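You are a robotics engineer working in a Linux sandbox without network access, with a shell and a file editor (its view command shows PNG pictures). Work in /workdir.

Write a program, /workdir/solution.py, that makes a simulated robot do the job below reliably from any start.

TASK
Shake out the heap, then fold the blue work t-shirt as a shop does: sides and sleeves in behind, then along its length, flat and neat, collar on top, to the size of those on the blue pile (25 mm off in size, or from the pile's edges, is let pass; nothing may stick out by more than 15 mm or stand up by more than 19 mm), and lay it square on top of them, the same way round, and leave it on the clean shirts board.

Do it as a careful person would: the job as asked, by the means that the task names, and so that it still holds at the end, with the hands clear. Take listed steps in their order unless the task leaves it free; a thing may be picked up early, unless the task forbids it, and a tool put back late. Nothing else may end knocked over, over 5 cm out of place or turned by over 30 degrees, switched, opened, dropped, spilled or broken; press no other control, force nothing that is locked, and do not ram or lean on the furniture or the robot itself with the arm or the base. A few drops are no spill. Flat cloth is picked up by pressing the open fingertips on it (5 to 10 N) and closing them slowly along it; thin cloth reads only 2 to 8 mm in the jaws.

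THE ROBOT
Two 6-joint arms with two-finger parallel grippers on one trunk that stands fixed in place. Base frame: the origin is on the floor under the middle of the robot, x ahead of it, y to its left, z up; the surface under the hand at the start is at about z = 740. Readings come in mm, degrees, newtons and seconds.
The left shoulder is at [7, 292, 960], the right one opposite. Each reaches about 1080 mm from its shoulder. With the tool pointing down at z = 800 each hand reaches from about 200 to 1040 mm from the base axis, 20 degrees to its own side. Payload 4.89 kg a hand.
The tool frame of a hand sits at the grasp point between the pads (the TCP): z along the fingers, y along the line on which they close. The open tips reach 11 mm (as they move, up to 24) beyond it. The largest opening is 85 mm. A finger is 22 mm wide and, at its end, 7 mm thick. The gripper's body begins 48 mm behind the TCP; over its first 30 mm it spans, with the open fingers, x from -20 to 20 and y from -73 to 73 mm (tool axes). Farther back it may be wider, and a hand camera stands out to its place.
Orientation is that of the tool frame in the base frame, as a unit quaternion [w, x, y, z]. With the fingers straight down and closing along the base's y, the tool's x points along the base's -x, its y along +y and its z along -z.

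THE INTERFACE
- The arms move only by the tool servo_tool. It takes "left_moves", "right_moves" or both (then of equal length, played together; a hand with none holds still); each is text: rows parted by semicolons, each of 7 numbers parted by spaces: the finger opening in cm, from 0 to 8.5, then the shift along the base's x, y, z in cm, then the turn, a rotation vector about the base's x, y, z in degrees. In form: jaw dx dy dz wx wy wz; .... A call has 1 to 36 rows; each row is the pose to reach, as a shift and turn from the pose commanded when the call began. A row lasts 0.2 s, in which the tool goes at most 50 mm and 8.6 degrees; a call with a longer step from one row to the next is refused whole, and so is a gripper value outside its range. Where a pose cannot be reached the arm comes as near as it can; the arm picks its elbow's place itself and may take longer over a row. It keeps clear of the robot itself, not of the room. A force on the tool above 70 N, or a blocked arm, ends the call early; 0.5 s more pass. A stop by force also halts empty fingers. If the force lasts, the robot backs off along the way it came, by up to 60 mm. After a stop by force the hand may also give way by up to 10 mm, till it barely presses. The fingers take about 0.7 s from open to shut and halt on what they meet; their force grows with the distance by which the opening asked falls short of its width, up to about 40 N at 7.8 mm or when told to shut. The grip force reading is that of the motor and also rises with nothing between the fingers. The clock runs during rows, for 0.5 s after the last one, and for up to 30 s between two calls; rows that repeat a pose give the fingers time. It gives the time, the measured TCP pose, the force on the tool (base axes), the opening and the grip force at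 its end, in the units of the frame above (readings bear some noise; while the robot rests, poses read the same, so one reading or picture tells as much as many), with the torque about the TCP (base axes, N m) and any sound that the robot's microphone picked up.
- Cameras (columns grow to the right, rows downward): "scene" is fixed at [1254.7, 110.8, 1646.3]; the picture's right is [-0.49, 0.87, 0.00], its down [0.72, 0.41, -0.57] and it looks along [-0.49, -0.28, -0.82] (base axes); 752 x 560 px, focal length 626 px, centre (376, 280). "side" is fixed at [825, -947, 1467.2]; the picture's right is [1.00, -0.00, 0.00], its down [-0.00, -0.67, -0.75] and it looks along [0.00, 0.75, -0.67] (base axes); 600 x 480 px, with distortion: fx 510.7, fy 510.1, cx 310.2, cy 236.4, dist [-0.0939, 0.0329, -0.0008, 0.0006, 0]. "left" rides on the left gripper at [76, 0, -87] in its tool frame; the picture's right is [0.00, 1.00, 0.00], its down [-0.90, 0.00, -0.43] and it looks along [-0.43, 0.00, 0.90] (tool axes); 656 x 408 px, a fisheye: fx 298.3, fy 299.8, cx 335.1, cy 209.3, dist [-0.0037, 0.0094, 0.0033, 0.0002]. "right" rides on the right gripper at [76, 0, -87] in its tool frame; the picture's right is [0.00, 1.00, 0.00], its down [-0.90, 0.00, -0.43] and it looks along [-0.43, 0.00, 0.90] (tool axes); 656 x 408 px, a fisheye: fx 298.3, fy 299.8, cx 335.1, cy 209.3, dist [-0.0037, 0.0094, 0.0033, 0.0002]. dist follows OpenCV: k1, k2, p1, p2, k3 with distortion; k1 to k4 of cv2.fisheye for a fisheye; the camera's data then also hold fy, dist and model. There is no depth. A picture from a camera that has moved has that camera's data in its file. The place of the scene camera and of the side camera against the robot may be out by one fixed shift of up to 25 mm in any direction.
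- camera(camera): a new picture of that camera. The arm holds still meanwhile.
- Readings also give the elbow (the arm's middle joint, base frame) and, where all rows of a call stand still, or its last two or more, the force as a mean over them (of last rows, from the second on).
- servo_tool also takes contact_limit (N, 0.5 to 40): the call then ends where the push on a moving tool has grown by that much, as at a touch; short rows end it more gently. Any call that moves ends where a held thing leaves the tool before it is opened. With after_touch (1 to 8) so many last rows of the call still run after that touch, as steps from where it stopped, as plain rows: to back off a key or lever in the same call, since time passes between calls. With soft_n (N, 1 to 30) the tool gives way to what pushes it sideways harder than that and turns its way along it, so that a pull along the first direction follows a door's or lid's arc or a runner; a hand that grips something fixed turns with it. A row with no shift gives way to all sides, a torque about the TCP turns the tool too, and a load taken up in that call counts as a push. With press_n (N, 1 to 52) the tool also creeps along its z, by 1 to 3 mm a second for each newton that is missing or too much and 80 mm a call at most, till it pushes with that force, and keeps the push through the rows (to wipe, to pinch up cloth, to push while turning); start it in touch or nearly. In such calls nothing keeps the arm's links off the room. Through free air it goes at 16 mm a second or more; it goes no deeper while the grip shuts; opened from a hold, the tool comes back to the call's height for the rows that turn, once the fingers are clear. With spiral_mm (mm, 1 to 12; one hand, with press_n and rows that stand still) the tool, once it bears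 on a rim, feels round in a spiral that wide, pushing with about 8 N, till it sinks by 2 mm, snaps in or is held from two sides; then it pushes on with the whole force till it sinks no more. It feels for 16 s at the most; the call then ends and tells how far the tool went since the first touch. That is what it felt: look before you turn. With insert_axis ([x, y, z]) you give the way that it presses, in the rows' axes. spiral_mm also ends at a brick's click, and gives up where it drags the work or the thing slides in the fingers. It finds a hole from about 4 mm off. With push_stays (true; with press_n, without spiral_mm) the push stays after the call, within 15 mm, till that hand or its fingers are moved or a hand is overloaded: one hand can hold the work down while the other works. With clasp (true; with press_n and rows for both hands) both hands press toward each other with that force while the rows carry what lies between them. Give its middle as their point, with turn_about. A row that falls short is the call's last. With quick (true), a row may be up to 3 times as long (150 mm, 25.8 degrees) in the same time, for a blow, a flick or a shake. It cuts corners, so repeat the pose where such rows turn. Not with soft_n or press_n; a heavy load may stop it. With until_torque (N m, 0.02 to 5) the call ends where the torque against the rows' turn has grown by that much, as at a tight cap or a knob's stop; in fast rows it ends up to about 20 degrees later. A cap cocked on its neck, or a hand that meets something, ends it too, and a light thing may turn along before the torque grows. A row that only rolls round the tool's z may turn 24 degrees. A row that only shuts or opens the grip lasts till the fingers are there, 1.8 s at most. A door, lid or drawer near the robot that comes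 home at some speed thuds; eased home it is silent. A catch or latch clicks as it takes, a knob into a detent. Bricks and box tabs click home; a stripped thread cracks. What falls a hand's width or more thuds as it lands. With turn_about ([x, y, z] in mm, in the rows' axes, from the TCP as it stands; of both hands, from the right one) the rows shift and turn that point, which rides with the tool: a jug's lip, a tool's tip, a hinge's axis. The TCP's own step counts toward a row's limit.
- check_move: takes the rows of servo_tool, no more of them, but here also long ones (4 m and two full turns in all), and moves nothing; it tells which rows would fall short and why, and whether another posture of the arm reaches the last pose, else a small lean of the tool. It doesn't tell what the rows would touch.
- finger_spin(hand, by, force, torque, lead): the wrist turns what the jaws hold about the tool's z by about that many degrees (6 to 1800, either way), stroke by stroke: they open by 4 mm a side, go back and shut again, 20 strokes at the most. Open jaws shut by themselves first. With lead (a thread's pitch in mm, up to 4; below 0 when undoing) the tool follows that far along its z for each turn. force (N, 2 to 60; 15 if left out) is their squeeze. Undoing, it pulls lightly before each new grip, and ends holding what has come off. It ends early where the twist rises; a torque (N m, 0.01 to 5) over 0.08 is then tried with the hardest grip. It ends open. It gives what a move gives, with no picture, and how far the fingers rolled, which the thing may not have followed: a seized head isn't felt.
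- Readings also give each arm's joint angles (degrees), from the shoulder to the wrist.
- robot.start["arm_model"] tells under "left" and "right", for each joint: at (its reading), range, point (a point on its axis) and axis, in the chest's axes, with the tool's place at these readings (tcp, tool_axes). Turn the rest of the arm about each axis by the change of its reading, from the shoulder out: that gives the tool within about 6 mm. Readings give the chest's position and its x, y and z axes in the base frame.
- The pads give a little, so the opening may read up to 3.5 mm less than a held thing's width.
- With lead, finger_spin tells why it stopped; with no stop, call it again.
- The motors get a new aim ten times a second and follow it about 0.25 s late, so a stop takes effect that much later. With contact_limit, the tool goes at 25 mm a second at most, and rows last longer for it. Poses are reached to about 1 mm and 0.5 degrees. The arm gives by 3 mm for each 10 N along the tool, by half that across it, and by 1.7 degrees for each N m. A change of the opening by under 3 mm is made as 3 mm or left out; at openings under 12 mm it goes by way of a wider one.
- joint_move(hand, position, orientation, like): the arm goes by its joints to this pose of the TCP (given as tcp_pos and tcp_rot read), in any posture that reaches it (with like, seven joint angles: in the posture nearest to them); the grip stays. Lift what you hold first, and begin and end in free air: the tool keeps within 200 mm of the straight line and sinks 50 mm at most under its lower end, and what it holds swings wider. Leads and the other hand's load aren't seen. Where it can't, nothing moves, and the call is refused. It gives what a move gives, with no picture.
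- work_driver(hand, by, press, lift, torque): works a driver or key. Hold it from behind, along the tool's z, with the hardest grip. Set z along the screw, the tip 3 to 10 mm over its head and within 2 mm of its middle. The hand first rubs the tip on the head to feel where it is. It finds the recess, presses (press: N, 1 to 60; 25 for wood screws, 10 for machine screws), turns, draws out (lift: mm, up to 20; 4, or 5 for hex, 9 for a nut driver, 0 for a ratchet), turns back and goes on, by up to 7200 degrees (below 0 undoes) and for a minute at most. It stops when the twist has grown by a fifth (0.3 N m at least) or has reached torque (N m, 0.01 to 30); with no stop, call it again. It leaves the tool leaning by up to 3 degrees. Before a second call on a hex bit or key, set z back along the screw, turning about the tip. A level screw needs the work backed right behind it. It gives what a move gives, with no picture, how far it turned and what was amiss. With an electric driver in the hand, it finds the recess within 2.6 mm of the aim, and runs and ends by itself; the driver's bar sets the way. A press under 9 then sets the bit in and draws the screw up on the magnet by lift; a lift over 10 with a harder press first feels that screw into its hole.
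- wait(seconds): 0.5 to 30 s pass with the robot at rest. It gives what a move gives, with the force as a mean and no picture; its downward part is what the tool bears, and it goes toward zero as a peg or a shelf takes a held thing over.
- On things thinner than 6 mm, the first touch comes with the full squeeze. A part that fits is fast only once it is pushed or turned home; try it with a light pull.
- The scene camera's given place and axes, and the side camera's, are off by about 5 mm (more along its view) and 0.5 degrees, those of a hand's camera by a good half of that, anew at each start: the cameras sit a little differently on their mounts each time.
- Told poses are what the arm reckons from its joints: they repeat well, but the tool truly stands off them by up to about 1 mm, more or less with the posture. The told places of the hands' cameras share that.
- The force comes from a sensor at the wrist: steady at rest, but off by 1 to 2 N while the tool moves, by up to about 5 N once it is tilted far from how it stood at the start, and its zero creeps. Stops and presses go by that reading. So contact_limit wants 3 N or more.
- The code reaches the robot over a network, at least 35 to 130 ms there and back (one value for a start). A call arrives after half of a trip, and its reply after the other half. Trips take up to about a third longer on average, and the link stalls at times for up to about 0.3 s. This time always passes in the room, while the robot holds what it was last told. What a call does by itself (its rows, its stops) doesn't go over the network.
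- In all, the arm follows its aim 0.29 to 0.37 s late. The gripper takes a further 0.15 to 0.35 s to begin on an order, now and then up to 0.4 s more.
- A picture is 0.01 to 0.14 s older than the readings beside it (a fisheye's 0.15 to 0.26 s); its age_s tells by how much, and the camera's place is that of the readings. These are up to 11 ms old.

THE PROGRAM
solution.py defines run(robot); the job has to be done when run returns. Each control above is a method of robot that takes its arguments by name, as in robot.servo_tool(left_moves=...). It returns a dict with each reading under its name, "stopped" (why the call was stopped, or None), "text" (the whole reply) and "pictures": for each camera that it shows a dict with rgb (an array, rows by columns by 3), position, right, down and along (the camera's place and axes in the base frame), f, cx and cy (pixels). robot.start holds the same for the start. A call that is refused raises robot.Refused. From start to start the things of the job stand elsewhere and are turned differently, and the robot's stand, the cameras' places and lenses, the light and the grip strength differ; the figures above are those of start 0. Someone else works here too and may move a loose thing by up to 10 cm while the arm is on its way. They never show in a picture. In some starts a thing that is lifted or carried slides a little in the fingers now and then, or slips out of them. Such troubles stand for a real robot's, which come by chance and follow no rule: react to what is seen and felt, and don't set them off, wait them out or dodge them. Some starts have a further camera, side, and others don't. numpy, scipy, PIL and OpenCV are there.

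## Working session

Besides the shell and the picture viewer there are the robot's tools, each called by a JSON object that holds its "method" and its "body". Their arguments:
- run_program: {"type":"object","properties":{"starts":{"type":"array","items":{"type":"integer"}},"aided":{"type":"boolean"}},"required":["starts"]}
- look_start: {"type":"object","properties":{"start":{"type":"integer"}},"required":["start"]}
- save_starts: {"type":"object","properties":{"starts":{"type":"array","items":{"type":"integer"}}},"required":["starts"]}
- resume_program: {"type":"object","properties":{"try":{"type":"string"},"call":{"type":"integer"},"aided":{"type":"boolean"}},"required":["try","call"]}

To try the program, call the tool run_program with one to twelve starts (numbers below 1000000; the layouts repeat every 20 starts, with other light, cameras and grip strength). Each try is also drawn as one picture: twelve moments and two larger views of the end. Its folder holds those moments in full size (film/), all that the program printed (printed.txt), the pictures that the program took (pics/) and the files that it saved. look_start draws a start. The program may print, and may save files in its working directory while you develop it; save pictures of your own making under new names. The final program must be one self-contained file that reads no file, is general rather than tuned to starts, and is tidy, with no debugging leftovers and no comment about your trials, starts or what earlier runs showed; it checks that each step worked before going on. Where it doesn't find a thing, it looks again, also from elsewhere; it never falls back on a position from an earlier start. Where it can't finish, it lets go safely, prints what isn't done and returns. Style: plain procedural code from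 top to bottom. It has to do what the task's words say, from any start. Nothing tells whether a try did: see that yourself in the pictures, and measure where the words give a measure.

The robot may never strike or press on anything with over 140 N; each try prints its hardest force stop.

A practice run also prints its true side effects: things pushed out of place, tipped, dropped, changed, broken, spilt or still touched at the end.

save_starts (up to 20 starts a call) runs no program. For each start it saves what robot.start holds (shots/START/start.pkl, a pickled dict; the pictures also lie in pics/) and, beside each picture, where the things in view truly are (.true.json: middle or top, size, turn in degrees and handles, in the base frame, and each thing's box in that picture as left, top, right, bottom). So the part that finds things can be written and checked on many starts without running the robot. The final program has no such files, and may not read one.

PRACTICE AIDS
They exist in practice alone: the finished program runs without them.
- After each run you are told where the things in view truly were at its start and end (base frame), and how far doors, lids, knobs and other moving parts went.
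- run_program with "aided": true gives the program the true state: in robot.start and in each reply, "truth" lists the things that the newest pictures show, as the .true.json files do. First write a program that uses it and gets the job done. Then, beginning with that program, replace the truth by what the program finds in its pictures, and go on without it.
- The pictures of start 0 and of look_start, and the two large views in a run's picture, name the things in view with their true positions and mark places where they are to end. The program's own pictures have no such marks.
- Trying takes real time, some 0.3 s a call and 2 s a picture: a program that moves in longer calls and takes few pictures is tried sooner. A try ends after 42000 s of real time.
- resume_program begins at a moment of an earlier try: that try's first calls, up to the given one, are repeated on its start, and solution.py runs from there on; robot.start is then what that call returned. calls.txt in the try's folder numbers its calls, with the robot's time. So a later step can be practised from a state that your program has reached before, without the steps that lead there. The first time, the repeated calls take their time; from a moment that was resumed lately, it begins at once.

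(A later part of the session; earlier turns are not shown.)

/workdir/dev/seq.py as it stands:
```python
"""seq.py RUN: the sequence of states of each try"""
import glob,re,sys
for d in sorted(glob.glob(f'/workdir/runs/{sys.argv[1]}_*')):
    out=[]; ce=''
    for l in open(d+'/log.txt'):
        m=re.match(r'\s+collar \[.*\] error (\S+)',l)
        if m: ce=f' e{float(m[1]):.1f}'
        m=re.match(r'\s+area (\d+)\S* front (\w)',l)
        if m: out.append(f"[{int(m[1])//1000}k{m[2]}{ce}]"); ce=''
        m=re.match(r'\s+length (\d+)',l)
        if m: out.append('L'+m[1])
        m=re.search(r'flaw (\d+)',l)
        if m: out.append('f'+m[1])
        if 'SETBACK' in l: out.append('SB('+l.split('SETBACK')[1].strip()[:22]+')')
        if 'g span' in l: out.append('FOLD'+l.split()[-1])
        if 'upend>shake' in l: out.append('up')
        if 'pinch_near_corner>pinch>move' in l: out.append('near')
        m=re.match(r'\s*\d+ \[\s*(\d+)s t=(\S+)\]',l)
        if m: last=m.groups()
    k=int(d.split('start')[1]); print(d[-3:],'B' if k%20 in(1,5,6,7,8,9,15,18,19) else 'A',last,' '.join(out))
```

```bash
cd /workdir; for d in runs/016_start*; do echo == $d; grep -E "stack heights|pat |own" $d/log.txt | cut -c1-200; done; ls runs/016_start290; python3 dev/seq.py 016 | cut -c1-900
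```

```text
== runs/016_start280
 39 [ 1994s t=70.6] shake_out>lay_down>move {'quick': True} l:[593,604,591,-90,0,0] F[0.1,-1.0,-0.8] w2.6 g26 r:[592,-90,590,90,2,2] F[-0.1,0.0,-0.6] w4.5 g3
 40 [ 2067s t=73.0] lay_down>shake>shake {'quick': True} l:[593,604,591,-90,0,0] F[-0.3,0.0,-1.3] w2.6 g26 r:[592,-90,590,90,2,1] F[-0.5,0.1,-0.9] w4.5 g3
 42 [ 2272s t=78.7] shake_out>lay_down>move  l:[1018,604,31,-90,14,3] F[0.5,0.2,0.2] w2.6 g26 r:[1059,-90,30,90,35,11] F[-1.6,-0.7,-0.7] w4.5 g3
 49 [ 3228s t=99.5] spread_further>lay_down>move {'quick': True} l:[592,490,588,-90,0,0] F[-0.2,0.0,-1.1] w3.8 g6 r:[593,-89,589,90,3,2] F[-0.9,0.0,-1.9] w4.5 g2
 50 [ 3325s t=102.5] lay_down>shake>work_jaws  l:[592,489,590,-90,0,0] F[0.0,0.0,-0.3] w60.5 g0 r:[593,-90,589,90,2,1] F[0.1,-0.4,-2.2] w4.5 g3
 51 [ 3392s t=105.0] lay_down>shake>work_jaws  l:[592,490,590,-90,0,0] F[-0.3,1.2,-0.9] w0.0 g19 r:[593,-90,589,90,2,1] F[0.0,-0.3,-2.1] w4.5 g3
 52 [ 3460s t=107.5] lay_down>shake>shake {'quick': True} l:[592,490,589,-90,0,0] F[-0.3,0.3,-0.4] w0.0 g19 r:[593,-90,590,90,2,2] F[-0.6,-0.3,-1.9] w4.5 g3
 63 [ 4113s t=129.0] shake_out>lay_down>move {'quick': True} l:[591,608,590,-90,0,0] F[-0.3,0.3,-0.8] w3.8 g26 r:[592,-90,591,90,2,1] F[-0.2,0.9,-1.2] w3.8 g2
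 64 [ 4191s t=131.4] lay_down>shake>shake {'quick': True} l:[592,608,590,-90,0,0] F[0.1,-0.2,-0.8] w3.8 g26 r:[592,-90,591,90,2,1] F[-0.5,-0.4,-1.4] w3.8 g3
 66 [ 4417s t=137.6] shake_out>lay_down>move  l:[1017,608,30,-90,14,3] F[0.6,0.4,-0.8] w3.8 g25 r:[1059,-90,30,90,34,11] F[-1.5,-0.5,-0.4] w3.2 g26
 73 [ 5311s t=160.1] spread_further>lay_down>move {'quick': True} l:[593,490,589,-90,0,0] F[-0.5,0.3,-1.7] w4.5 g8 r:[593,-90,590,90,2,1] F[0.0,-0.4,-1.5] w3.2 g26
 74 [ 5377s t=162.6] lay_down>shake>shake {'quick': True} l:[594,490,590,-90,0,0] F[0.7,0.5,-1.6] w4.5 g7 r:[593,-90,590,90,2,1] F[-0.6,0.2,-1.6] w3.2 g26
 76 [ 5594s t=169.0] spread_further>lay_down>move  l:[1016,491,30,-90,10,1] F[0.4,0.8,-0.2] w4.5 g7 r:[1059,-90,30,90,34,12] F[-1.4,-0.2,-0.6] w3.2 g26
 84 [ 6323s t=191.5] spread_further>lay_down>move {'quick': True} l:[593,517,590,-90,0,0] F[0.2,0.0,-1.5] w3.8 g26 r:[592,-90,589,90,2,1] F[-0.5,0.7,-0.8] w3.5 g4
 85 [ 6436s t=193.8] lay_down>shake>shake {'quick': True} l:[593,516,590,-90,0,0] F[0.1,-0.1,-1.3] w3.8 g26 r:[592,-90,589,90,2,1] F[0.1,0.6,-1.1] w3.5 g5
 87 [ 6763s t=199.5] spread_further>lay_down>move  l:[1017,516,31,-90,11,1] F[0.0,0.7,-0.3] w3.8 g26 r:[1060,-90,30,90,35,11] F[-1.6,0.3,-0.4] w3.5 g5
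      stack heights [61. 71. 81. 85. 85.] rim 35.0
      pat [-109.  -17.]
151 [ 8761s t=333.3] stack_shirt>check_stack>pat {'contact_limit': 7} l:[612,400,440,0,20,0] F[1.1,0.0,-0.5] w85.1 g0 r:[718,-289,58,85,0,0] F[-1.7,0.1,2.8] w24.3 g0 stopped in row 2 (right hand): the
      stack heights [61. 71. 81. 83. 83.] rim 35.0
      pat [-56.  49.]
162 [ 8942s t=346.9] stack_shirt>check_stack>pat {'contact_limit': 7} l:[612,400,440,0,20,0] F[0.7,-0.4,-0.5] w85.1 g0 r:[658,-230,58,84,0,0] F[-1.3,-0.4,3.1] w24.0 g0 stopped in row 2 (right hand): t
      stack heights [61. 71. 77. 81. 83.] rim 35.0
      pat [-121.  -74.]
173 [ 9130s t=361.1] stack_shirt>check_stack>pat {'contact_limit': 7} l:[613,400,440,0,20,0] F[0.7,0.0,-0.6] w85.1 g0 r:[774,-307,58,85,0,0] F[-1.2,-0.5,2.8] w24.0 g0 stopped in row 2 (right hand): th
      stack heights [63. 71. 77. 81. 81.] rim 35.0
      own [[0]] rim [-183. -156.] [191. 135.] outline [-3.4 -7.3 -0.8]
== runs/016_start281
 47 [ 2425s t=76.5] shake_out>lay_down>move {'quick': True} l:[587,587,591,-90,0,0] F[-0.3,0.1,-0.8] w3.5 g21 r:[587,-90,591,90,2,1] F[0.2,0.5,-0.8] w4.0 g25
 48 [ 2504s t=78.8] lay_down>shake>shake {'quick': True} l:[588,587,590,-90,0,0] F[-0.6,-0.1,-0.9] w3.5 g22 r:[588,-90,590,90,2,1] F[0.5,0.4,-0.9] w4.0 g24
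 50 [ 2734s t=84.3] shake_out>lay_down>move  l:[1012,587,30,-90,12,2] F[0.0,1.1,-0.1] w3.5 g22 r:[1054,-90,30,90,33,11] F[-0.4,0.0,-0.9] w4.0 g25
 60 [ 3892s t=111.4] spread_further>lay_down>move {'quick': True} l:[588,490,590,-90,0,0] F[-0.3,-0.2,-0.7] w2.4 g25 r:[588,-90,589,90,2,1] F[0.4,0.4,-0.6] w4.0 g25
 61 [ 3965s t=113.7] lay_down>shake>shake {'quick': True} l:[588,490,590,-90,0,0] F[-0.3,-0.7,-1.0] w2.4 g24 r:[588,-90,589,90,2,1] F[0.4,0.9,-0.9] w4.0 g25
 63 [ 4146s t=119.2] spread_further>lay_down>move  l:[1012,490,30,-90,9,1] F[-0.4,-0.2,-0.5] w2.4 g25 r:[1054,-91,30,90,32,11] F[-0.3,0.4,-0.9] w4.0 g25
 71 [ 4744s t=140.0] spread_further>lay_down>move {'quick': True} l:[588,495,589,-90,0,0] F[-0.4,-0.9,-0.9] w4.5 g5 r:[587,-90,589,90,1,1] F[0.1,0.9,-0.7] w3.2 g24
 72 [ 4818s t=142.3] lay_down>shake>shake {'quick': True} l:[587,496,589,-90,0,0] F[-0.4,-0.3,-1.3] w4.5 g4 r:[588,-90,589,90,1,1] F[0.1,0.8,-0.7] w3.2 g25
 74 [ 5008s t=147.8] spread_further>lay_down>move  l:[1013,495,30,-90,9,1] F[-0.7,0.2,-0.6] w4.5 g4 r:[1055,-91,31,90,33,11] F[-0.1,0.4,-0.8] w3.2 g25
 82 [ 5586s t=170.1] spread_further>lay_down>move {'quick': True} l:[587,518,589,-90,0,0] F[-0.6,-0.8,-1.1] w1.9 g26 r:[588,-90,590,90,2,1] F[0.2,0.9,-0.9] w4.8 g3
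 83 [ 5672s t=173.2] lay_down>shake>shake {'quick': True} l:[587,518,590,-90,0,0] F[-0.8,-0.5,-1.1] w1.9 g24 r:[588,-90,589,90,2,1] F[0.6,1.2,-0.9] w4.8 g3
 85 [ 5844s t=178.7] spread_further>lay_down>move  l:[1013,518,30,-90,10,1] F[-0.1,0.1,-0.4] w1.9 g25 r:[1054,-90,30,90,33,11] F[-0.3,0.6,-0.9] w4.8 g3
      stack heights [55. 67. 73. 77. 81.] rim 31.0
      pat [-107.  132.]
156 [ 7947s t=324.9] stack_shirt>check_stack>pat {'contact_limit': 7} l:[607,400,440,0,20,0] F[-0.9,0.8,0.9] w85.1 g0 r:[583,-255,57,83,0,0] F[-0.1,-0.9,4.2] w24.3 g0 stopped in row 2 (right hand): th
      stack heights [55. 67. 73. 77. 77.] rim 31.0
      own [[0]] rim [-188. -143.] [195. 142.] outline [-4.8 -0.2  0.2]
== runs/016_start282
 39 [ 2184s t=65.8] shake_out>lay_down>move {'quick': True} l:[593,596,590,-90,0,0] F[0.1,0.2,-0.6] w2.8 g4 r:[593,-89,590,90,2,1] F[0.1,0.6,-1.2] w2.8 g31
 40 [ 2262s t=68.2] lay_down>shake>shake {'quick': True} l:[593,596,591,-90,0,0] F[0.3,0.0,-0.6] w2.8 g4 r:[593,-89,590,90,2,1] F[0.8,0.4,-1.0] w2.8 g31
 42 [ 2476s t=73.7] shake_out>lay_down>move  l:[1017,596,30,-90,13,2] F[0.0,0.3,0.4] w2.8 g4 r:[1060,-90,31,90,34,12] F[2.8,-0.1,-0.4] w2.8 g31
 49 [ 3541s t=95.4] spread_further>lay_down>move {'quick': True} l:[591,490,590,-90,0,0] F[0.0,-0.7,-0.3] w4.9 g4 r:[592,-90,590,90,3,1] F[0.9,1.0,-0.9] w2.8 g31
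 50 [ 3617s t=97.8] lay_down>shake>shake {'quick': True} l:[592,491,590,-90,0,0] F[0.4,-0.6,-0.5] w4.9 g4 r:[593,-90,590,90,3,1] F[0.8,0.9,-0.9] w2.8 g31
 52 [ 3794s t=103.2] spread_further>lay_down>move  l:[1018,489,31,-90,11,1] F[0.7,0.2,0.2] w4.9 g4 r:[1059,-91,30,90,34,11] F[2.1,0.0,-1.3] w2.8 g30
 60 [ 4455s t=125.2] spread_further>lay_down>move {'quick': True} l:[591,517,590,-90,0,0] F[0.0,-0.7,-1.3] w3.1 g31 r:[592,-90,589,90,2,1] F[0.9,0.6,-1.0] w3.5 g6
 61 [ 4539s t=128.0] lay_down>shake>work_jaws  l:[591,517,590,-90,0,0] F[0.1,0.2,-1.7] w3.1 g31 r:[593,-90,589,90,2,1] F[0.7,0.5,-0.6] w59.5 g0
 62 [ 4601s t=130.5] lay_down>shake>work_jaws  l:[591,517,590,-90,0,0] F[0.1,0.4,-1.9] w3.1 g31 r:[593,-91,589,90,2,1] F[1.2,1.1,0.4] w0.0 g22
 63 [ 4669s t=132.8] lay_down>shake>shake {'quick': True} l:[592,518,590,-90,0,0] F[0.3,-0.1,-1.8] w3.1 g31 r:[593,-91,589,90,2,1] F[0.5,0.2,-0.1] w0.0 g22
 74 [ 5246s t=153.8] shake_out>lay_down>move {'quick': True} l:[593,592,590,-90,0,0] F[0.6,-0.7,-0.7] w3.1 g31 r:[592,-90,590,90,2,1] F[0.7,1.1,-0.8] w3.8 g11
 75 [ 5322s t=156.1] lay_down>shake>shake {'quick': True} l:[593,592,590,-90,0,0] F[-0.2,-0.3,-1.4] w3.1 g31 r:[592,-90,589,90,3,1] F[0.4,1.2,-0.4] w3.8 g11
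 77 [ 5543s t=162.4] shake_out>lay_down>move  l:[1017,593,30,-90,13,2] F[0.2,0.6,0.5] w3.1 g31 r:[1060,-90,30,90,34,12] F[2.1,-0.2,-0.8] w3.8 g11
 96 [ 6757s t=206.2] shake_out>lay_down>move {'quick': True} l:[593,609,590,-90,0,0] F[0.3,-0.2,-0.5] w3.1 g31 r:[593,-90,590,90,2,1] F[0.7,0.8,-0.4] w2.4 g30
 97 [ 6821s t=208.8] lay_down>shake>shake {'quick': True} l:[594,610,590,-90,0,0] F[0.5,-0.7,-0.5] w3.1 g31 r:[593,-90,590,90,2,1] F[1.4,1.2,-0.8] w2.4 g31
 99 [ 6980s t=214.2] shake_out>lay_down>move  l:[1017,610,31,-90,14,3] F[0.0,0.8,0.3] w3.1 g31 r:[1059,-90,30,90,34,12] F[2.6,-0.3,-0.3] w2.4 g31
109 [ 7869s t=244.1] spread_further>lay_down>move {'quick': True} l:[592,489,590,-90,0,0] F[0.3,-0.3,-0.9] w2.1 g31 r:[593,-91,589,90,2,2] F[0.8,0.1,-1.2] w2.4 g31
110 [ 7919s t=246.5] lay_down>shake>shake {'quick': True} l:[592,489,590,-90,0,0] F[0.4,-0.4,-1.2] w2.1 g31 r:[593,-90,590,90,2,2] F[1.6,0.5,-1.0] w2.4 g31
112 [ 8043s t=252.1] spread_further>lay_down>move  l:[1018,490,30,-90,11,1] F[0.0,0.4,-0.4] w2.1 g31 r:[1059,-90,30,90,34,11] F[2.9,-0.5,-0.9] w2.4 g31
120 [ 8515s t=274.3] spread_further>lay_down>move {'quick': True} l:[593,518,590,-90,0,0] F[0.7,-1.1,-1.0] w3.8 g6 r:[592,-90,589,90,2,1] F[0.4,0.9,-1.0] w3.5 g9
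121 [ 8591s t=277.6] lay_down>shake>shake {'quick': True} l:[593,518,590,-90,0,0] F[0.2,-1.3,-1.2] w3.8 g6 r:[592,-90,589,90,2,1] F[1.1,0.9,-1.1] w3.5 g9
123 [ 8776s t=283.2] spread_further>lay_down>move  l:[1017,518,30,-90,11,1] F[0.5,0.2,0.1] w3.8 g6 r:[1059,-91,31,90,34,12] F[2.4,0.1,-0.7] w3.5 g8
131 [ 9372s t=307.1] spread_further>lay_down>move {'quick': True} l:[593,529,590,-90,0,0] F[0.7,-0.8,-1.3] w3.8 g5 r:[592,-90,589,90,2,2] F[0.7,1.1,0.0] w2.1 g31
132 [ 9417s t=309.5] lay_down>shake>shake {'quick': True} l:[593,528,590,-90,0,0] F[0.0,-0.9,-1.3] w3.8 g5 r:[592,-90,589,90,2,2] F[1.1,1.2,-1.2] w2.1 g31
134 [ 9541s t=315.1] spread_further>lay_down>move  l:[1017,528,30,-90,11,1] F[0.1,0.3,-0.1] w3.8 g5 r:[1060,-90,30,90,34,11] F[2.5,0.4,-1.6] w2.4 g31
      stack heights [66. 76. 88. 94. 94.] rim 40.0
      pat [-117.  -44.]
199 [10766s t=449.5] stack_shirt>check_stack>pat {'contact_limit': 7} l:[612,399,440,0,20,0] F[-0.2,0.7,0.2] w85.0 g0 r:[728,-284,61,81,0,0] F[-0.4,-0.5,3.5] w24.1 g0 stopped in row 2 (right hand): th
      stack heights [66. 74. 86. 92. 92.] rim 40.0
      pat [-120.   99.]
210 [10854s t=462.9] stack_shirt>check_stack>pat {'contact_limit': 7} l:[612,399,440,0,20,0] F[0.5,0.8,-0.1] w85.0 g0 r:[587,-265,61,81,0,0] F[0.6,0.1,3.9] w24.1 g0 stopped in row 2 (right hand): the 
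      stack heights [66. 76. 86. 88. 88.] rim 40.0
      pat [-96. -77.]
221 [10937s t=476.8] stack_shirt>check_stack>pat {'contact_limit': 7} l:[612,399,441,0,20,0] F[-0.6,0.6,0.3] w85.0 g0 r:[764,-271,62,81,0,0] F[-0.5,0.3,4.4] w24.5 g0 stopped in row 2 (right hand): the
      stack heights [66. 74. 84. 88. 88.] rim 40.0
      own [[0]] rim [-182. -154.] [184. 149.] outline [-1.6 -4.9 -0.5]
== runs/016_start283
 34 [ 1220s t=55.6] clear_away>put_down>let_go  l:[596,132,956,-45,60,-32] F[-0.2,0.9,1.7] w85.3 g0 r:[697,-170,240,48,60,67] F[3.8,1.4,-2.8] w85.3 g0
 35 [ 1224s t=57.1] clear_away>put_down>let_go  l:[596,131,956,-45,60,-32] F[-0.2,0.9,1.9] w85.3 g0 r:[650,-222,240,48,60,67] F[3.7,2.0,-2.4] w85.3 g0
 36 [ 1230s t=60.0] clear_away>put_down>move {'quick': True} l:[596,131,956,-45,60,-32] F[-0.3,1.3,1.6] w85.3 g0 r:[614,-440,440,0,20,0] F[0.3,0.8,-1.5] w85.3 g0
 67 [ 3342s t=119.5] shake_out>lay_down>move {'quick': True} l:[592,586,591,-90,0,0] F[-0.4,-1.1,0.0] w2.4 g15 r:[592,-91,591,90,3,1] F[-0.3,0.6,-1.0] w3.7 g38
 68 [ 3619s t=121.8] lay_down>shake>shake {'quick': True} l:[593,585,590,-90,0,0] F[0.1,-0.9,-1.0] w2.4 g15 r:[593,-90,590,90,2,1] F[0.2,1.3,-0.8] w3.7 g38
 70 [ 4113s t=127.3] shake_out>lay_down>move  l:[1017,586,31,-90,13,2] F[-0.4,0.4,0.5] w2.4 g16 r:[1059,-90,30,90,34,12] F[1.7,1.4,-0.9] w3.1 g38
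 91 [ 5703s t=177.8] shake_out>lay_down>move {'quick': True} l:[593,610,589,-90,0,0] F[0.1,-0.5,-0.2] w2.7 g38 r:[592,-90,590,90,2,2] F[0.2,0.5,-0.9] w2.7 g5
 92 [ 5781s t=180.1] lay_down>shake>shake {'quick': True} l:[593,610,591,-90,0,0] F[0.4,-0.4,-0.9] w2.7 g38 r:[592,-90,590,90,2,2] F[-0.2,1.3,-0.8] w2.7 g6
 94 [ 6005s t=185.6] shake_out>lay_down>move  l:[1017,610,30,-90,14,3] F[0.1,-0.1,1.3] w2.7 g38 r:[1059,-91,30,90,35,11] F[2.0,0.9,-1.4] w2.7 g6
104 [ 6892s t=213.1] spread_further>lay_down>move {'quick': True} l:[592,490,591,-90,0,0] F[0.7,-1.9,-0.4] w2.7 g6 r:[593,-90,590,90,2,1] F[-0.4,2.3,-0.6] w2.7 g5
105 [ 6948s t=215.4] lay_down>shake>shake {'quick': True} l:[592,489,590,-90,0,0] F[0.2,-1.1,-0.3] w2.7 g6 r:[593,-90,590,90,2,1] F[0.3,1.6,-1.2] w2.7 g6
107 [ 7100s t=220.9] spread_further>lay_down>move  l:[1017,488,31,-90,11,1] F[0.4,-1.1,0.5] w2.7 g6 r:[1059,-90,30,90,35,12] F[1.6,2.2,-1.4] w2.7 g5
115 [ 7555s t=242.5] spread_further>lay_down>move {'quick': True} l:[591,494,589,-90,0,0] F[0.0,-2.1,-0.7] w3.7 g11 r:[592,-90,590,90,2,1] F[-0.1,3.1,-0.4] w4.4 g4
116 [ 7619s t=244.8] lay_down>shake>shake {'quick': True} l:[592,494,589,-90,0,0] F[0.1,-1.7,-1.0] w3.7 g11 r:[593,-90,589,90,2,1] F[0.2,2.6,-0.2] w4.4 g5
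118 [ 7789s t=250.3] spread_further>lay_down>move  l:[1018,490,31,-90,10,1] F[-0.1,-0.9,0.5] w3.7 g11 r:[1059,-90,30,90,34,11] F[1.6,2.7,-1.3] w4.1 g4
126 [ 8335s t=272.1] spread_further>lay_down>move {'quick': True} l:[592,501,589,-90,0,0] F[-0.2,-0.6,-1.2] w3.7 g38 r:[592,-90,588,90,2,1] F[0.7,2.2,-0.4] w3.7 g11
127 [ 8454s t=274.5] lay_down>shake>shake {'quick': True} l:[592,501,589,-90,0,0] F[0.0,-0.8,-1.1] w3.7 g38 r:[593,-90,590,90,2,1] F[0.4,1.1,-0.2] w3.7 g11
129 [ 8803s t=279.9] spread_further>lay_down>move  l:[1018,502,31,-90,11,1] F[0.3,-0.3,0.3] w3.7 g38 r:[1059,-90,30,90,34,11] F[0.9,2.1,-0.5] w3.7 g11
      stack heights [61. 75. 81. 85. 87.] rim 41.0
      own [[0]] rim [-190. -141.] [179. 142.] outline [-10.   -0.6   1.5]
== runs/016_start284
 39 [ 1878s t=66.7] shake_out>lay_down>move {'quick': True} l:[588,591,591,-90,0,0] F[0.6,-1.1,-0.6] w2.9 g9 r:[587,-90,590,90,2,1] F[0.8,0.7,-0.5] w3.1 g35
 40 [ 1956s t=69.1] lay_down>shake>shake {'quick': True} l:[588,591,590,-90,0,0] F[-0.3,-0.4,-0.6] w2.9 g8 r:[588,-90,589,90,1,1] F[0.4,0.5,-0.8] w3.1 g35
 42 [ 2164s t=74.7] shake_out>lay_down>move  l:[1013,591,30,-90,12,2] F[0.1,0.2,-0.6] w2.9 g9 r:[1054,-90,30,90,33,11] F[4.0,-1.1,-0.6] w2.9 g35
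 49 [ 3149s t=96.0] spread_further>lay_down>move {'quick': True} l:[587,490,590,-90,0,0] F[-0.2,-1.3,-0.7] w4.1 g7 r:[588,-90,590,90,2,1] F[0.1,0.8,-0.8] w2.9 g35
 50 [ 3242s t=98.5] lay_down>shake>shake {'quick': True} l:[587,490,590,-90,0,0] F[-0.3,-1.6,-0.9] w4.1 g7 r:[588,-90,590,90,2,1] F[0.4,0.7,-0.6] w2.9 g35
 52 [ 3471s t=104.1] spread_further>lay_down>move  l:[1013,489,31,-90,10,1] F[0.1,-0.1,0.1] w4.1 g6 r:[1054,-90,31,90,33,11] F[3.7,-0.5,-0.4] w2.9 g34
 60 [ 4116s t=125.3] spread_further>lay_down>move {'quick': True} l:[587,513,590,-90,0,0] F[0.0,-1.0,-0.4] w3.1 g7 r:[586,-90,590,90,1,1] F[0.0,0.4,-0.7] w4.3 g9
 61 [ 4181s t=127.7] lay_down>shake>shake {'quick': True} l:[587,513,590,-90,0,0] F[-0.1,-1.3,-0.7] w3.1 g7 r:[587,-90,589,90,1,1] F[0.3,0.6,-0.4] w4.3 g10
 63 [ 4357s t=133.3] spread_further>lay_down>move  l:[1013,514,30,-90,10,1] F[-0.5,-0.2,0.7] w3.1 g7 r:[1055,-91,30,90,33,11] F[3.6,-0.8,-0.1] w4.3 g9
 98 [ 6539s t=207.7] shake_out>lay_down>move {'quick': True} l:[587,518,589,-90,0,0] F[0.1,-1.5,-1.3] w4.8 g35 r:[588,-89,590,90,2,1] F[0.7,0.3,-0.1] w4.8 g8
< truncated lines 116-213 >
...0.3,0.6] w85.2 g0 r:[585,-253,61,83,0,0] F[0.1,0.6,4.4] w24.0 g0 stopped in row 2 (right hand): the 
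      stack heights [59. 71. 79. 83. 85.] rim 37.0
      own [[0]] rim [-187. -147.] [184. 141.] outline [-7.3 -2.  -0.6]
165 [ 7709s t=319.5] stack_shirt>put_down>move {'quick': True} l:[609,560,440,0,20,0] F[0.5,-0.1,0.5] w85.2 g0 r:[700,-227,58,-7,0,0] F[-0.2,0.2,3.2] w3.2 g8
166 [ 7897s t=325.4] stack_shirt>put_down>move {'quick': True} l:[609,560,440,0,20,0] F[0.2,0.2,0.2] w85.2 g0 r:[809,230,119,45,15,14] F[-0.4,0.0,1.0] w2.4 g5
167 [ 7951s t=327.9] stack_shirt>put_down>let_go  l:[609,560,440,0,20,0] F[0.5,0.0,0.3] w85.2 g0 r:[791,213,185,45,15,14] F[0.2,0.1,1.1] w84.8 g0
168 [ 7957s t=330.8] stack_shirt>put_down>move {'quick': True} l:[610,559,440,0,20,0] F[0.3,0.5,-0.2] w85.2 g0 r:[610,-240,440,0,20,0] F[-0.5,0.1,0.4] w84.8 g0
213 [ 9729s t=430.6] shake_out>lay_down>move {'quick': True} l:[590,525,590,-90,0,0] F[-0.2,-0.8,-1.0] w2.0 g27 r:[590,-89,590,90,2,1] F[-0.2,0.9,-0.3] w1.5 g39
214 [ 9773s t=433.0] lay_down>shake>shake {'quick': True} l:[590,525,590,-90,0,0] F[0.1,-0.2,-1.0] w2.0 g27 r:[591,-89,590,90,2,1] F[0.0,0.7,-0.8] w1.5 g39
216 [ 9884s t=438.5] shake_out>lay_down>move  l:[1015,525,30,-90,11,1] F[0.2,-0.1,0.8] w2.0 g27 r:[1056,-90,29,90,33,11] F[-0.9,0.4,0.9] w2.0 g38
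235 [10563s t=488.3] shake_out>lay_down>move {'quick': True} l:[589,580,589,-90,0,0] F[0.8,-0.2,-1.2] w2.7 g9 r:[590,-90,591,90,2,1] F[-0.3,0.9,0.1] w4.1 g6
236 [10593s t=490.7] lay_down>shake>shake {'quick': True} l:[590,580,589,-90,0,0] F[-0.4,-0.4,-0.9] w2.7 g9 r:[590,-90,591,90,2,1] F[-0.2,1.3,-0.4] w4.1 g6
238 [10673s t=496.2] shake_out>lay_down>move  l:[1015,580,31,-90,12,2] F[-0.2,0.2,0.8] w2.7 g9 r:[1056,-90,30,90,33,11] F[-1.0,0.2,0.8] w4.1 g5
257 [11242s t=545.0] shake_out>lay_down>move {'quick': True} l:[589,564,591,-90,0,0] F[-0.2,-1.1,-0.8] w3.6 g6 r:[589,-89,591,90,2,1] F[-0.6,1.5,0.3] w5.6 g6
258 [11282s t=547.4] lay_down>shake>shake {'quick': True} l:[590,564,590,-90,0,0] F[-0.1,-0.7,-0.4] w3.6 g6 r:[590,-89,591,90,2,1] F[-0.2,1.4,-0.9] w5.6 g5
260 [11375s t=552.9] shake_out>lay_down>move  l:[1015,564,31,-90,12,2] F[0.0,0.0,0.5] w3.6 g6 r:[1057,-91,30,90,33,11] F[-1.1,1.3,0.8] w5.6 g4
279 [11921s t=598.7] shake_out>lay_down>move {'quick': True} l:[590,562,590,-90,0,0] F[0.2,-0.7,-0.4] w4.1 g6 r:[590,-90,590,90,2,2] F[0.5,1.3,-0.7] w3.6 g39
280 [11950s t=601.1] lay_down>shake>shake {'quick': True} l:[589,561,590,-90,0,0] F[0.5,-0.4,-0.7] w4.1 g6 r:[590,-89,590,90,2,2] F[-0.3,1.3,-1.3] w3.6 g39
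282 [12022s t=606.8] shake_out>lay_down>move  l:[1015,562,31,-90,12,2] F[0.2,0.1,0.5] w4.1 g6 r:[1056,-91,29,90,33,11] F[-1.9,1.4,0.7] w3.6 g39
301 [12577s t=652.3] shake_out>lay_down>move {'quick': True} l:[589,543,591,-90,0,0] F[0.4,-0.8,-0.7] w3.6 g16 r:[590,-91,591,90,2,1] F[-0.3,1.2,-0.2] w4.1 g39
302 [12617s t=654.7] lay_down>shake>shake {'quick': True} l:[590,544,590,-90,0,0] F[-0.3,-0.3,-0.6] w3.6 g16 r:[590,-90,590,90,2,1] F[0.1,1.2,-0.6] w4.1 g39
304 [12707s t=660.2] shake_out>lay_down>move  l:[1015,544,31,-90,11,2] F[0.4,0.5,0.7] w3.6 g16 r:[1057,-91,30,90,33,11] F[-1.7,0.8,0.6] w4.1 g39
323 [13350s t=706.6] shake_out>lay_down>move {'quick': True} l:[590,568,590,-90,0,0] F[-0.1,-0.1,-0.7] w4.1 g11 r:[590,-90,590,90,2,2] F[-0.3,1.2,-0.4] w2.4 g39
324 [13382s t=709.0] lay_down>shake>shake {'quick': True} l:[590,567,590,-90,0,0] F[0.2,-0.5,-0.6] w4.1 g10 r:[590,-90,590,90,2,2] F[-0.3,1.6,-0.5] w2.4 g39
326 [13464s t=714.4] shake_out>lay_down>move  l:[1016,568,31,-90,12,2] F[0.3,0.1,0.5] w4.1 g11 r:[1057,-91,30,90,33,11] F[-1.3,0.8,1.4] w2.4 g39
345 [14068s t=760.3] shake_out>lay_down>move {'quick': True} l:[589,570,591,-90,0,0] F[-0.3,-0.6,-0.2] w4.1 g5 r:[590,-91,590,90,2,1] F[-0.1,1.3,-0.2] w4.1 g39
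346 [14108s t=762.7] lay_down>shake>shake {'quick': True} l:[590,570,590,-90,0,0] F[0.2,-0.5,-1.1] w4.1 g6 r:[590,-90,590,90,2,1] F[-0.4,1.3,-0.8] w4.1 g39
348 [14199s t=768.2] shake_out>lay_down>move  l:[1015,570,31,-90,12,2] F[0.0,-0.1,0.0] w4.1 g5 r:[1058,-90,30,90,34,11] F[-0.7,1.2,0.8] w4.1 g39
350 [14273s t=772.6] clear_away>put_down>let_go  l:[992,567,143,-90,12,2] F[0.3,0.1,0.3] w84.8 g0 r:[1057,-91,30,90,34,11] F[-0.9,0.8,1.0] w4.1 g39
351 [14337s t=776.5] clear_away>put_down>move {'quick': True} l:[611,560,440,0,20,0] F[0.2,0.4,0.5] w84.8 g0 r:[1057,-90,30,90,34,11] F[-1.4,0.9,1.0] w4.1 g39
352 [14421s t=782.3] clear_away>put_down>move {'quick': True} l:[611,560,440,0,20,0] F[0.3,0.0,0.2] w84.8 g0 r:[810,231,120,46,15,13] F[0.1,1.1,1.2] w4.1 g39
353 [14463s t=785.1] clear_away>put_down>let_go  l:[611,560,440,0,20,0] F[0.2,0.1,0.0] w84.8 g0 r:[792,214,186,46,15,13] F[-0.4,0.8,0.5] w84.8 g0
354 [14483s t=788.0] clear_away>put_down>move {'quick': True} l:[611,560,440,0,20,0] F[0.4,0.2,0.2] w84.8 g0 r:[610,-239,440,0,20,0] F[-0.8,0.7,0.0] w84.8 g0
== runs/016_start291
 39 [ 1880s t=67.4] shake_out>lay_down>move {'quick': True} l:[590,582,590,-90,0,0] F[-0.6,-1.0,-1.4] w2.5 g24 r:[590,-90,591,90,2,1] F[-0.2,0.6,-1.0] w4.7 g5
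 40 [ 1969s t=69.9] lay_down>shake>work_jaws  l:[590,581,590,-90,0,0] F[-0.6,-0.8,-1.3] w2.5 g23 r:[590,-90,590,90,2,1] F[-0.3,0.1,0.1] w60.5 g0
 41 [ 2050s t=72.5] lay_down>shake>work_jaws  l:[590,581,590,-90,0,0] F[-0.6,-0.8,-1.8] w2.5 g23 r:[590,-90,590,90,2,1] F[-0.4,0.4,0.0] w0.0 g20
 42 [ 2132s t=74.9] lay_down>shake>shake {'quick': True} l:[590,582,590,-90,0,0] F[-0.4,-0.1,-1.4] w2.5 g24 r:[590,-90,591,90,2,1] F[-0.4,-0.4,-0.5] w0.0 g20
 53 [ 2876s t=95.2] shake_out>lay_down>move {'quick': True} l:[590,607,590,-90,0,0] F[-0.4,-0.8,-0.9] w2.5 g23 r:[590,-89,590,90,2,1] F[-0.4,0.7,-1.3] w3.2 g27
 54 [ 2978s t=97.5] lay_down>shake>shake {'quick': True} l:[590,606,590,-90,0,0] F[-0.8,-1.3,-0.7] w2.5 g24 r:[590,-89,590,90,2,1] F[-0.3,1.5,-1.5] w3.2 g27
 56 [ 3245s t=103.0] shake_out>lay_down>move  l:[1015,605,31,-90,13,3] F[-1.0,-0.1,1.0] w2.5 g24 r:[1057,-90,31,90,33,11] F[-1.7,1.0,-0.7] w3.2 g27
 63 [ 4041s t=121.2] spread_further>lay_down>move {'quick': True} l:[589,489,589,-90,0,0] F[0.0,-0.9,-1.2] w3.6 g27 r:[590,-90,590,90,2,1] F[0.1,0.8,-1.0] w3.2 g26
 64 [ 4111s t=123.6] lay_down>shake>shake {'quick': True} l:[590,489,589,-90,0,0] F[-0.7,-0.2,-1.0] w3.6 g28 r:[591,-90,590,90,2,1] F[0.1,0.5,-1.2] w3.2 g27
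 66 [ 4306s t=129.2] spread_further>lay_down>move  l:[1015,490,30,-90,10,1] F[-0.8,-0.8,0.8] w3.6 g28 r:[1056,-90,30,90,33,11] F[-0.9,1.3,-1.5] w3.2 g27
 74 [ 4931s t=150.5] spread_further>lay_down>move {'quick': True} l:[590,514,589,-90,0,0] F[-0.9,-1.2,-1.3] w3.2 g27 r:[589,-90,589,90,2,2] F[-0.3,1.0,-0.8] w2.5 g27
 75 [ 4995s t=152.8] lay_down>shake>shake {'quick': True} l:[589,514,589,-90,0,0] F[-0.9,-0.9,-1.3] w3.2 g27 r:[589,-91,590,90,2,2] F[0.2,1.1,-1.5] w2.5 g27
 77 [ 5162s t=158.3] spread_further>lay_down>move  l:[1015,514,31,-90,10,1] F[-1.1,-1.3,0.4] w3.2 g27 r:[1058,-90,30,90,34,11] F[-1.4,1.1,-1.0] w2.5 g26
      stack heights [55. 67. 73. 81. 81.] rim 31.0
      pat [-35. 123.]
141 [ 7170s t=286.5] stack_shirt>check_stack>pat {'contact_limit': 7} l:[610,400,441,0,20,0] F[-1.5,-0.3,1.3] w85.3 g0 r:[588,-187,58,82,0,0] F[-0.4,-0.2,3.0] w24.1 g0 stopped in row 2 (right hand): t
      stack heights [55. 67. 73. 79. 83.] rim 31.0
      pat [-107.  129.]
152 [ 7318s t=300.0] stack_shirt>check_stack>pat {'contact_limit': 7} l:[610,400,441,0,20,0] F[-1.6,-0.2,1.1] w85.3 g0 r:[578,-258,58,82,0,0] F[-0.8,-0.2,2.7] w23.8 g0 stopped in row 2 (right hand): t
      stack heights [55. 67. 73. 77. 81.] rim 31.0
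      pat [-85. 119.]
163 [ 7449s t=313.3] stack_shirt>check_stack>pat {'contact_limit': 7} l:[610,400,441,0,20,0] F[-1.5,-0.6,1.0] w85.3 g0 r:[581,-236,57,82,0,0] F[-0.8,0.1,3.6] w23.8 g0 stopped in row 2 (right hand): th
      stack heights [55. 67. 73. 77. 79.] rim 31.0
      own [[0]] rim [-184. -146.] [184. 146.] outline [-2.  -1.8 -0.1]
== runs/016_start295
 39 [ 1867s t=64.0] shake_out>lay_down>move {'quick': True} l:[588,607,591,-90,0,0] F[-0.1,-0.1,-0.7] w3.6 g6 r:[587,-90,590,90,2,1] F[0.2,-0.1,0.4] w2.5 g30
 40 [ 1937s t=66.3] lay_down>shake>shake {'quick': True} l:[587,607,591,-90,0,0] F[0.4,-0.1,-1.1] w3.6 g6 r:[587,-90,590,90,2,1] F[0.2,-0.5,-0.7] w2.5 g31
 42 [ 2138s t=71.7] shake_out>lay_down>move  l:[1013,607,31,-90,13,2] F[-0.5,0.0,-0.5] w3.6 g6 r:[1055,-90,30,90,33,11] F[0.0,-0.8,1.0] w2.5 g30
 52 [ 3343s t=96.0] spread_further>lay_down>move {'quick': True} l:[587,489,591,-90,0,0] F[-0.8,-1.2,-0.5] w3.6 g30 r:[587,-91,590,90,2,1] F[1.0,0.1,-0.6] w2.5 g31
 53 [ 3572s t=99.3] lay_down>shake>shake {'quick': True} l:[587,490,592,-90,0,0] F[0.1,-0.5,-1.4] w3.6 g31 r:[587,-90,590,90,2,1] F[0.6,0.2,-1.0] w2.5 g31
 55 [ 3992s t=104.8] spread_further>lay_down>move  l:[1013,490,29,-90,9,1] F[-0.2,-0.7,0.4] w3.6 g31 r:[1054,-90,30,90,32,11] F[0.5,-0.5,2.2] w2.5 g31
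 63 [ 4657s t=126.3] spread_further>lay_down>move {'quick': True} l:[587,496,589,-90,0,0] F[0.0,-1.2,-1.3] w4.3 g5 r:[587,-90,589,90,2,1] F[0.0,0.1,0.0] w4.0 g7
 64 [ 4724s t=128.6] lay_down>shake>shake {'quick': True} l:[588,496,589,-90,0,0] F[-0.3,-1.1,-1.4] w4.3 g5 r:[587,-91,590,90,2,1] F[0.4,-0.8,-0.5] w4.0 g7
 66 [ 4915s t=134.2] spread_further>lay_down>move  l:[1012,497,30,-90,9,1] F[-0.1,-0.1,-0.4] w4.3 g6 r:[1054,-90,29,90,33,11] F[0.5,0.1,1.3] w4.0 g7
 74 [ 5502s t=155.8] spread_further>lay_down>move {'quick': True} l:[587,520,589,-90,0,0] F[0.4,-0.9,-1.5] w2.2 g31 r:[587,-91,590,90,2,1] F[0.2,0.5,0.1] w3.6 g8
 75 [ 5568s t=158.1] lay_down>shake>shake {'quick': True} l:[587,520,589,-90,0,0] F[0.2,-1.2,-1.4] w2.2 g31 r:[587,-90,589,90,2,1] F[0.8,0.5,-0.8] w3.6 g9
 77 [ 5751s t=163.7] spread_further>lay_down>move  l:[1013,520,31,-90,10,1] F[-0.2,-1.0,-0.1] w2.2 g31 r:[1055,-91,31,90,33,11] F[0.3,-0.6,1.7] w3.6 g8
      stack heights [67. 77. 83. 87. 91.] rim 41.0
      pat [-183.  113.]
141 [ 7562s t=287.9] stack_shirt>check_stack>pat {'contact_limit': 7} l:[607,399,441,0,20,0] F[0.3,-0.7,-0.9] w85.3 g0 r:[565,-305,57,82,0,0] F[0.5,-0.5,4.7] w24.1 g0 stopped in row 2 (right hand): th
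      stack heights [65. 77. 81. 85. 87.] rim 41.0
      own [[0]] rim [-189. -138.] [183. 151.] outline [-9.1  5.7  1. ]
== runs/016_start299
 39 [ 1748s t=64.3] shake_out>lay_down>move {'quick': True} l:[587,606,591,-90,0,0] F[0.2,-0.1,-0.9] w2.4 g31 r:[587,-90,590,90,2,1] F[0.3,0.3,-0.3] w2.4 g32
 40 [ 1824s t=66.7] lay_down>shake>shake {'quick': True} l:[587,606,591,-90,0,0] F[-0.2,0.7,-0.8] w2.4 g32 r:[587,-90,590,90,2,1] F[0.0,0.9,-1.6] w2.4 g32
 42 [ 2011s t=72.3] shake_out>lay_down>move  l:[1013,606,30,-90,13,3] F[0.2,0.4,0.7] w2.4 g32 r:[1054,-90,30,90,33,11] F[-0.7,0.7,0.3] w2.4 g32
 52 [ 3108s t=100.9] spread_further>lay_down>move {'quick': True} l:[587,490,591,-90,0,0] F[0.4,0.5,-0.6] w2.0 g32 r:[588,-90,590,90,2,1] F[-0.2,0.5,-1.1] w2.4 g32
 53 [ 3194s t=103.4] lay_down>shake>shake {'quick': True} l:[587,490,591,-90,0,0] F[-0.2,-0.2,-0.7] w2.0 g32 r:[587,-90,590,90,2,1] F[0.7,0.6,-0.7] w2.4 g32
 55 [ 3400s t=108.9] spread_further>lay_down>move  l:[1013,491,31,-90,10,1] F[0.0,0.9,-0.1] w2.0 g31 r:[1055,-91,31,90,33,11] F[0.1,0.8,0.9] w2.4 g32
 63 [ 4014s t=130.9] spread_further>lay_down>move {'quick': True} l:[586,513,589,-90,0,0] F[0.4,-0.2,-0.7] w4.4 g4 r:[586,-91,590,90,2,1] F[-0.8,-0.4,-0.7] w4.4 g6
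 64 [ 4075s t=133.3] lay_down>shake>shake {'quick': True} l:[587,513,589,-90,0,0] F[0.3,-0.4,-1.1] w4.4 g4 r:[587,-90,590,90,2,1] F[-0.3,0.6,-0.8] w4.4 g6
 66 [ 4232s t=138.9] spread_further>lay_down>move  l:[1013,513,31,-90,10,1] F[-0.2,0.2,0.3] w4.0 g3 r:[1055,-90,30,90,33,11] F[-1.2,0.1,0.0] w4.4 g6
 74 [ 4818s t=160.9] spread_further>lay_down>move {'quick': True} l:[587,525,589,-90,0,0] F[0.2,-0.7,-1.3] w3.6 g7 r:[587,-90,590,90,2,1] F[-0.3,0.4,-1.3] w4.0 g6
 75 [ 4893s t=163.5] lay_down>shake>shake {'quick': True} l:[587,526,589,-90,0,0] F[-0.1,0.1,-0.2] w3.6 g7 r:[588,-90,590,90,2,1] F[0.2,1.0,-1.2] w4.0 g6
 77 [ 5077s t=169.1] spread_further>lay_down>move  l:[1013,527,31,-90,10,1] F[0.0,-0.8,0.1] w3.6 g7 r:[1054,-91,31,91,32,11] F[-0.7,0.3,0.7] w3.6 g5
      stack heights [65. 77. 87. 95. 97.] rim 43.0
      pat [-116.  102.]
148 [ 7179s t=322.5] stack_shirt>check_stack>pat {'contact_limit': 7} l:[608,400,440,0,20,0] F[0.4,0.6,0.2] w85.2 g0 r:[591,-273,62,83,0,0] F[-0.3,-0.2,3.4] w24.0 g0 stopped in row 2 (right hand): the
      stack heights [67. 77. 85. 89. 89.] rim 43.0
      own [[0]] rim [-193. -140.] [187. 140.] outline [-11.1  -0.8   0.4]
calls.txt
film.png
high03_012.png
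high14_088.png
high19_125.png
high20_136.png
high21_147.png
high22_158.png
log.txt
map01_002.png
map02_004.png
map04_012.png
map05_015.png
map10_045.png
map11_056.png
map12_067.png
map13_080.png
map15_090.png
map16_097.png
map17_104.png
map18_109.png
map23_161.png
map24_170.png
map25_177.png
map26_184.png
map27_187.png
map33_219.png
map36_241.png
map39_263.png
map42_285.png
map45_307.png
map48_329.png
printed.txt
solution.py
tip06_022.png
tip07_024.png
tip08_033.png
tip09_035.png
tip28_194.png
tip29_196.png
tip30_198.png
tip31_207.png
tip32_209.png
tip34_229.png
tip35_231.png
tip37_251.png
tip38_253.png
tip40_273.png
tip41_275.png
tip43_295.png
tip44_297.png
tip46_317.png
tip47_319.png
tip49_339.png
tip50_341.png
280 A ('9503', '411.0') [44kF] L427 L719 [224kT e1.4] SB(the left hand lost the) L723 [212kT e1.1] [284kF e1.4] f12 [297kT e1.6] f6 FOLD622
281 B ('8239', '390.0') [52kF] L395 L702 [218kF e1.1] up [268kT e1.1] f21 [295kF e1.8] f4 [295kT e1.4] f5 FOLD617
282 A ('11106', '524.8') [46kF] L421 L711 [232kT e1.7] [295kF e2.2] f9 SB(the right hand lost th) L708 [171kT] near L739 [238kF e1.5] up [273kT e1.2] f7 [303kF e2.3] f1 [298kT e2.3] f10 FOLD603
283 A ('10444', '444.0') [45kF] L418 SB(the left hand lost the) [37kF] L664 L701 [151kF] near L778 [211kF e0.6] up [273kT e1.1] f33 [295kF e1.5] f14 [295kT e1.6] f13 FOLD608
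284 A ('11763', '555.0') [44kF] L423 L706 [222kT e1.2] [285kF e1.9] f10 [294kT e1.6] f0 FOLD620 SB(forced strip) [177kT] near L634 [166kF] near L737 [202kF e3.8] near L716 [213kT e1.1] [269kF e1.4] f14 [295kT e2.4] f2 FOLD622
285 B ('7247', '337.8') [50kF] L391 L729 [226kF e1.3] up [262kT e1.6] f10 [296kF e2.3] f9 [286kT e2.3] f16 FOLD591
287 B ('8435', '401.4') [53kF] L395 L712 [212kF e0.9] up [277kT e1.9] f10 [302kF e2.3] f1 [297kT e1.4] f8 FOLD607
288 B ('7866', '373.8') [52kF] L388 L721 [216kF e0.9] up [281kT e1.6] f11 [298kF e2.2] f5 [296kT e2.5] f11 FOLD605
290 A ('14483', '788.0') [45kF] L426 L706 [226kT e1.1] [286kF e1.8] f14 [295kT e1.8] f4 FOLD619 SB(forced stack) [57kF] L518 L640 [151kF] near L695 [191kT] near L679 [158kF] near L677 [194kF] near L659 [179kF] near L683 [188kF] near L685
291 A ('7748', '361.6') [44kF] L421 L697 SB(the right hand lost th) L722 [240kT e1.5] [283kF e2.6] f12 [299kT e2.4] f7 FOLD611
295 B ('7899', '335.4') [54kF] L389 L722 [231kF e0.7] up [280kT e1.4] f18 [300kF e2.1] f1 [300kT e1.3] f1 FOLD613
299 B ('7629', '391.7') [53kF] L386 L721 [220kF e0.9] up [277kT e2.3] f7 [297kF e1.1] f2 [303kT e2.0] f1 FOLD622
```

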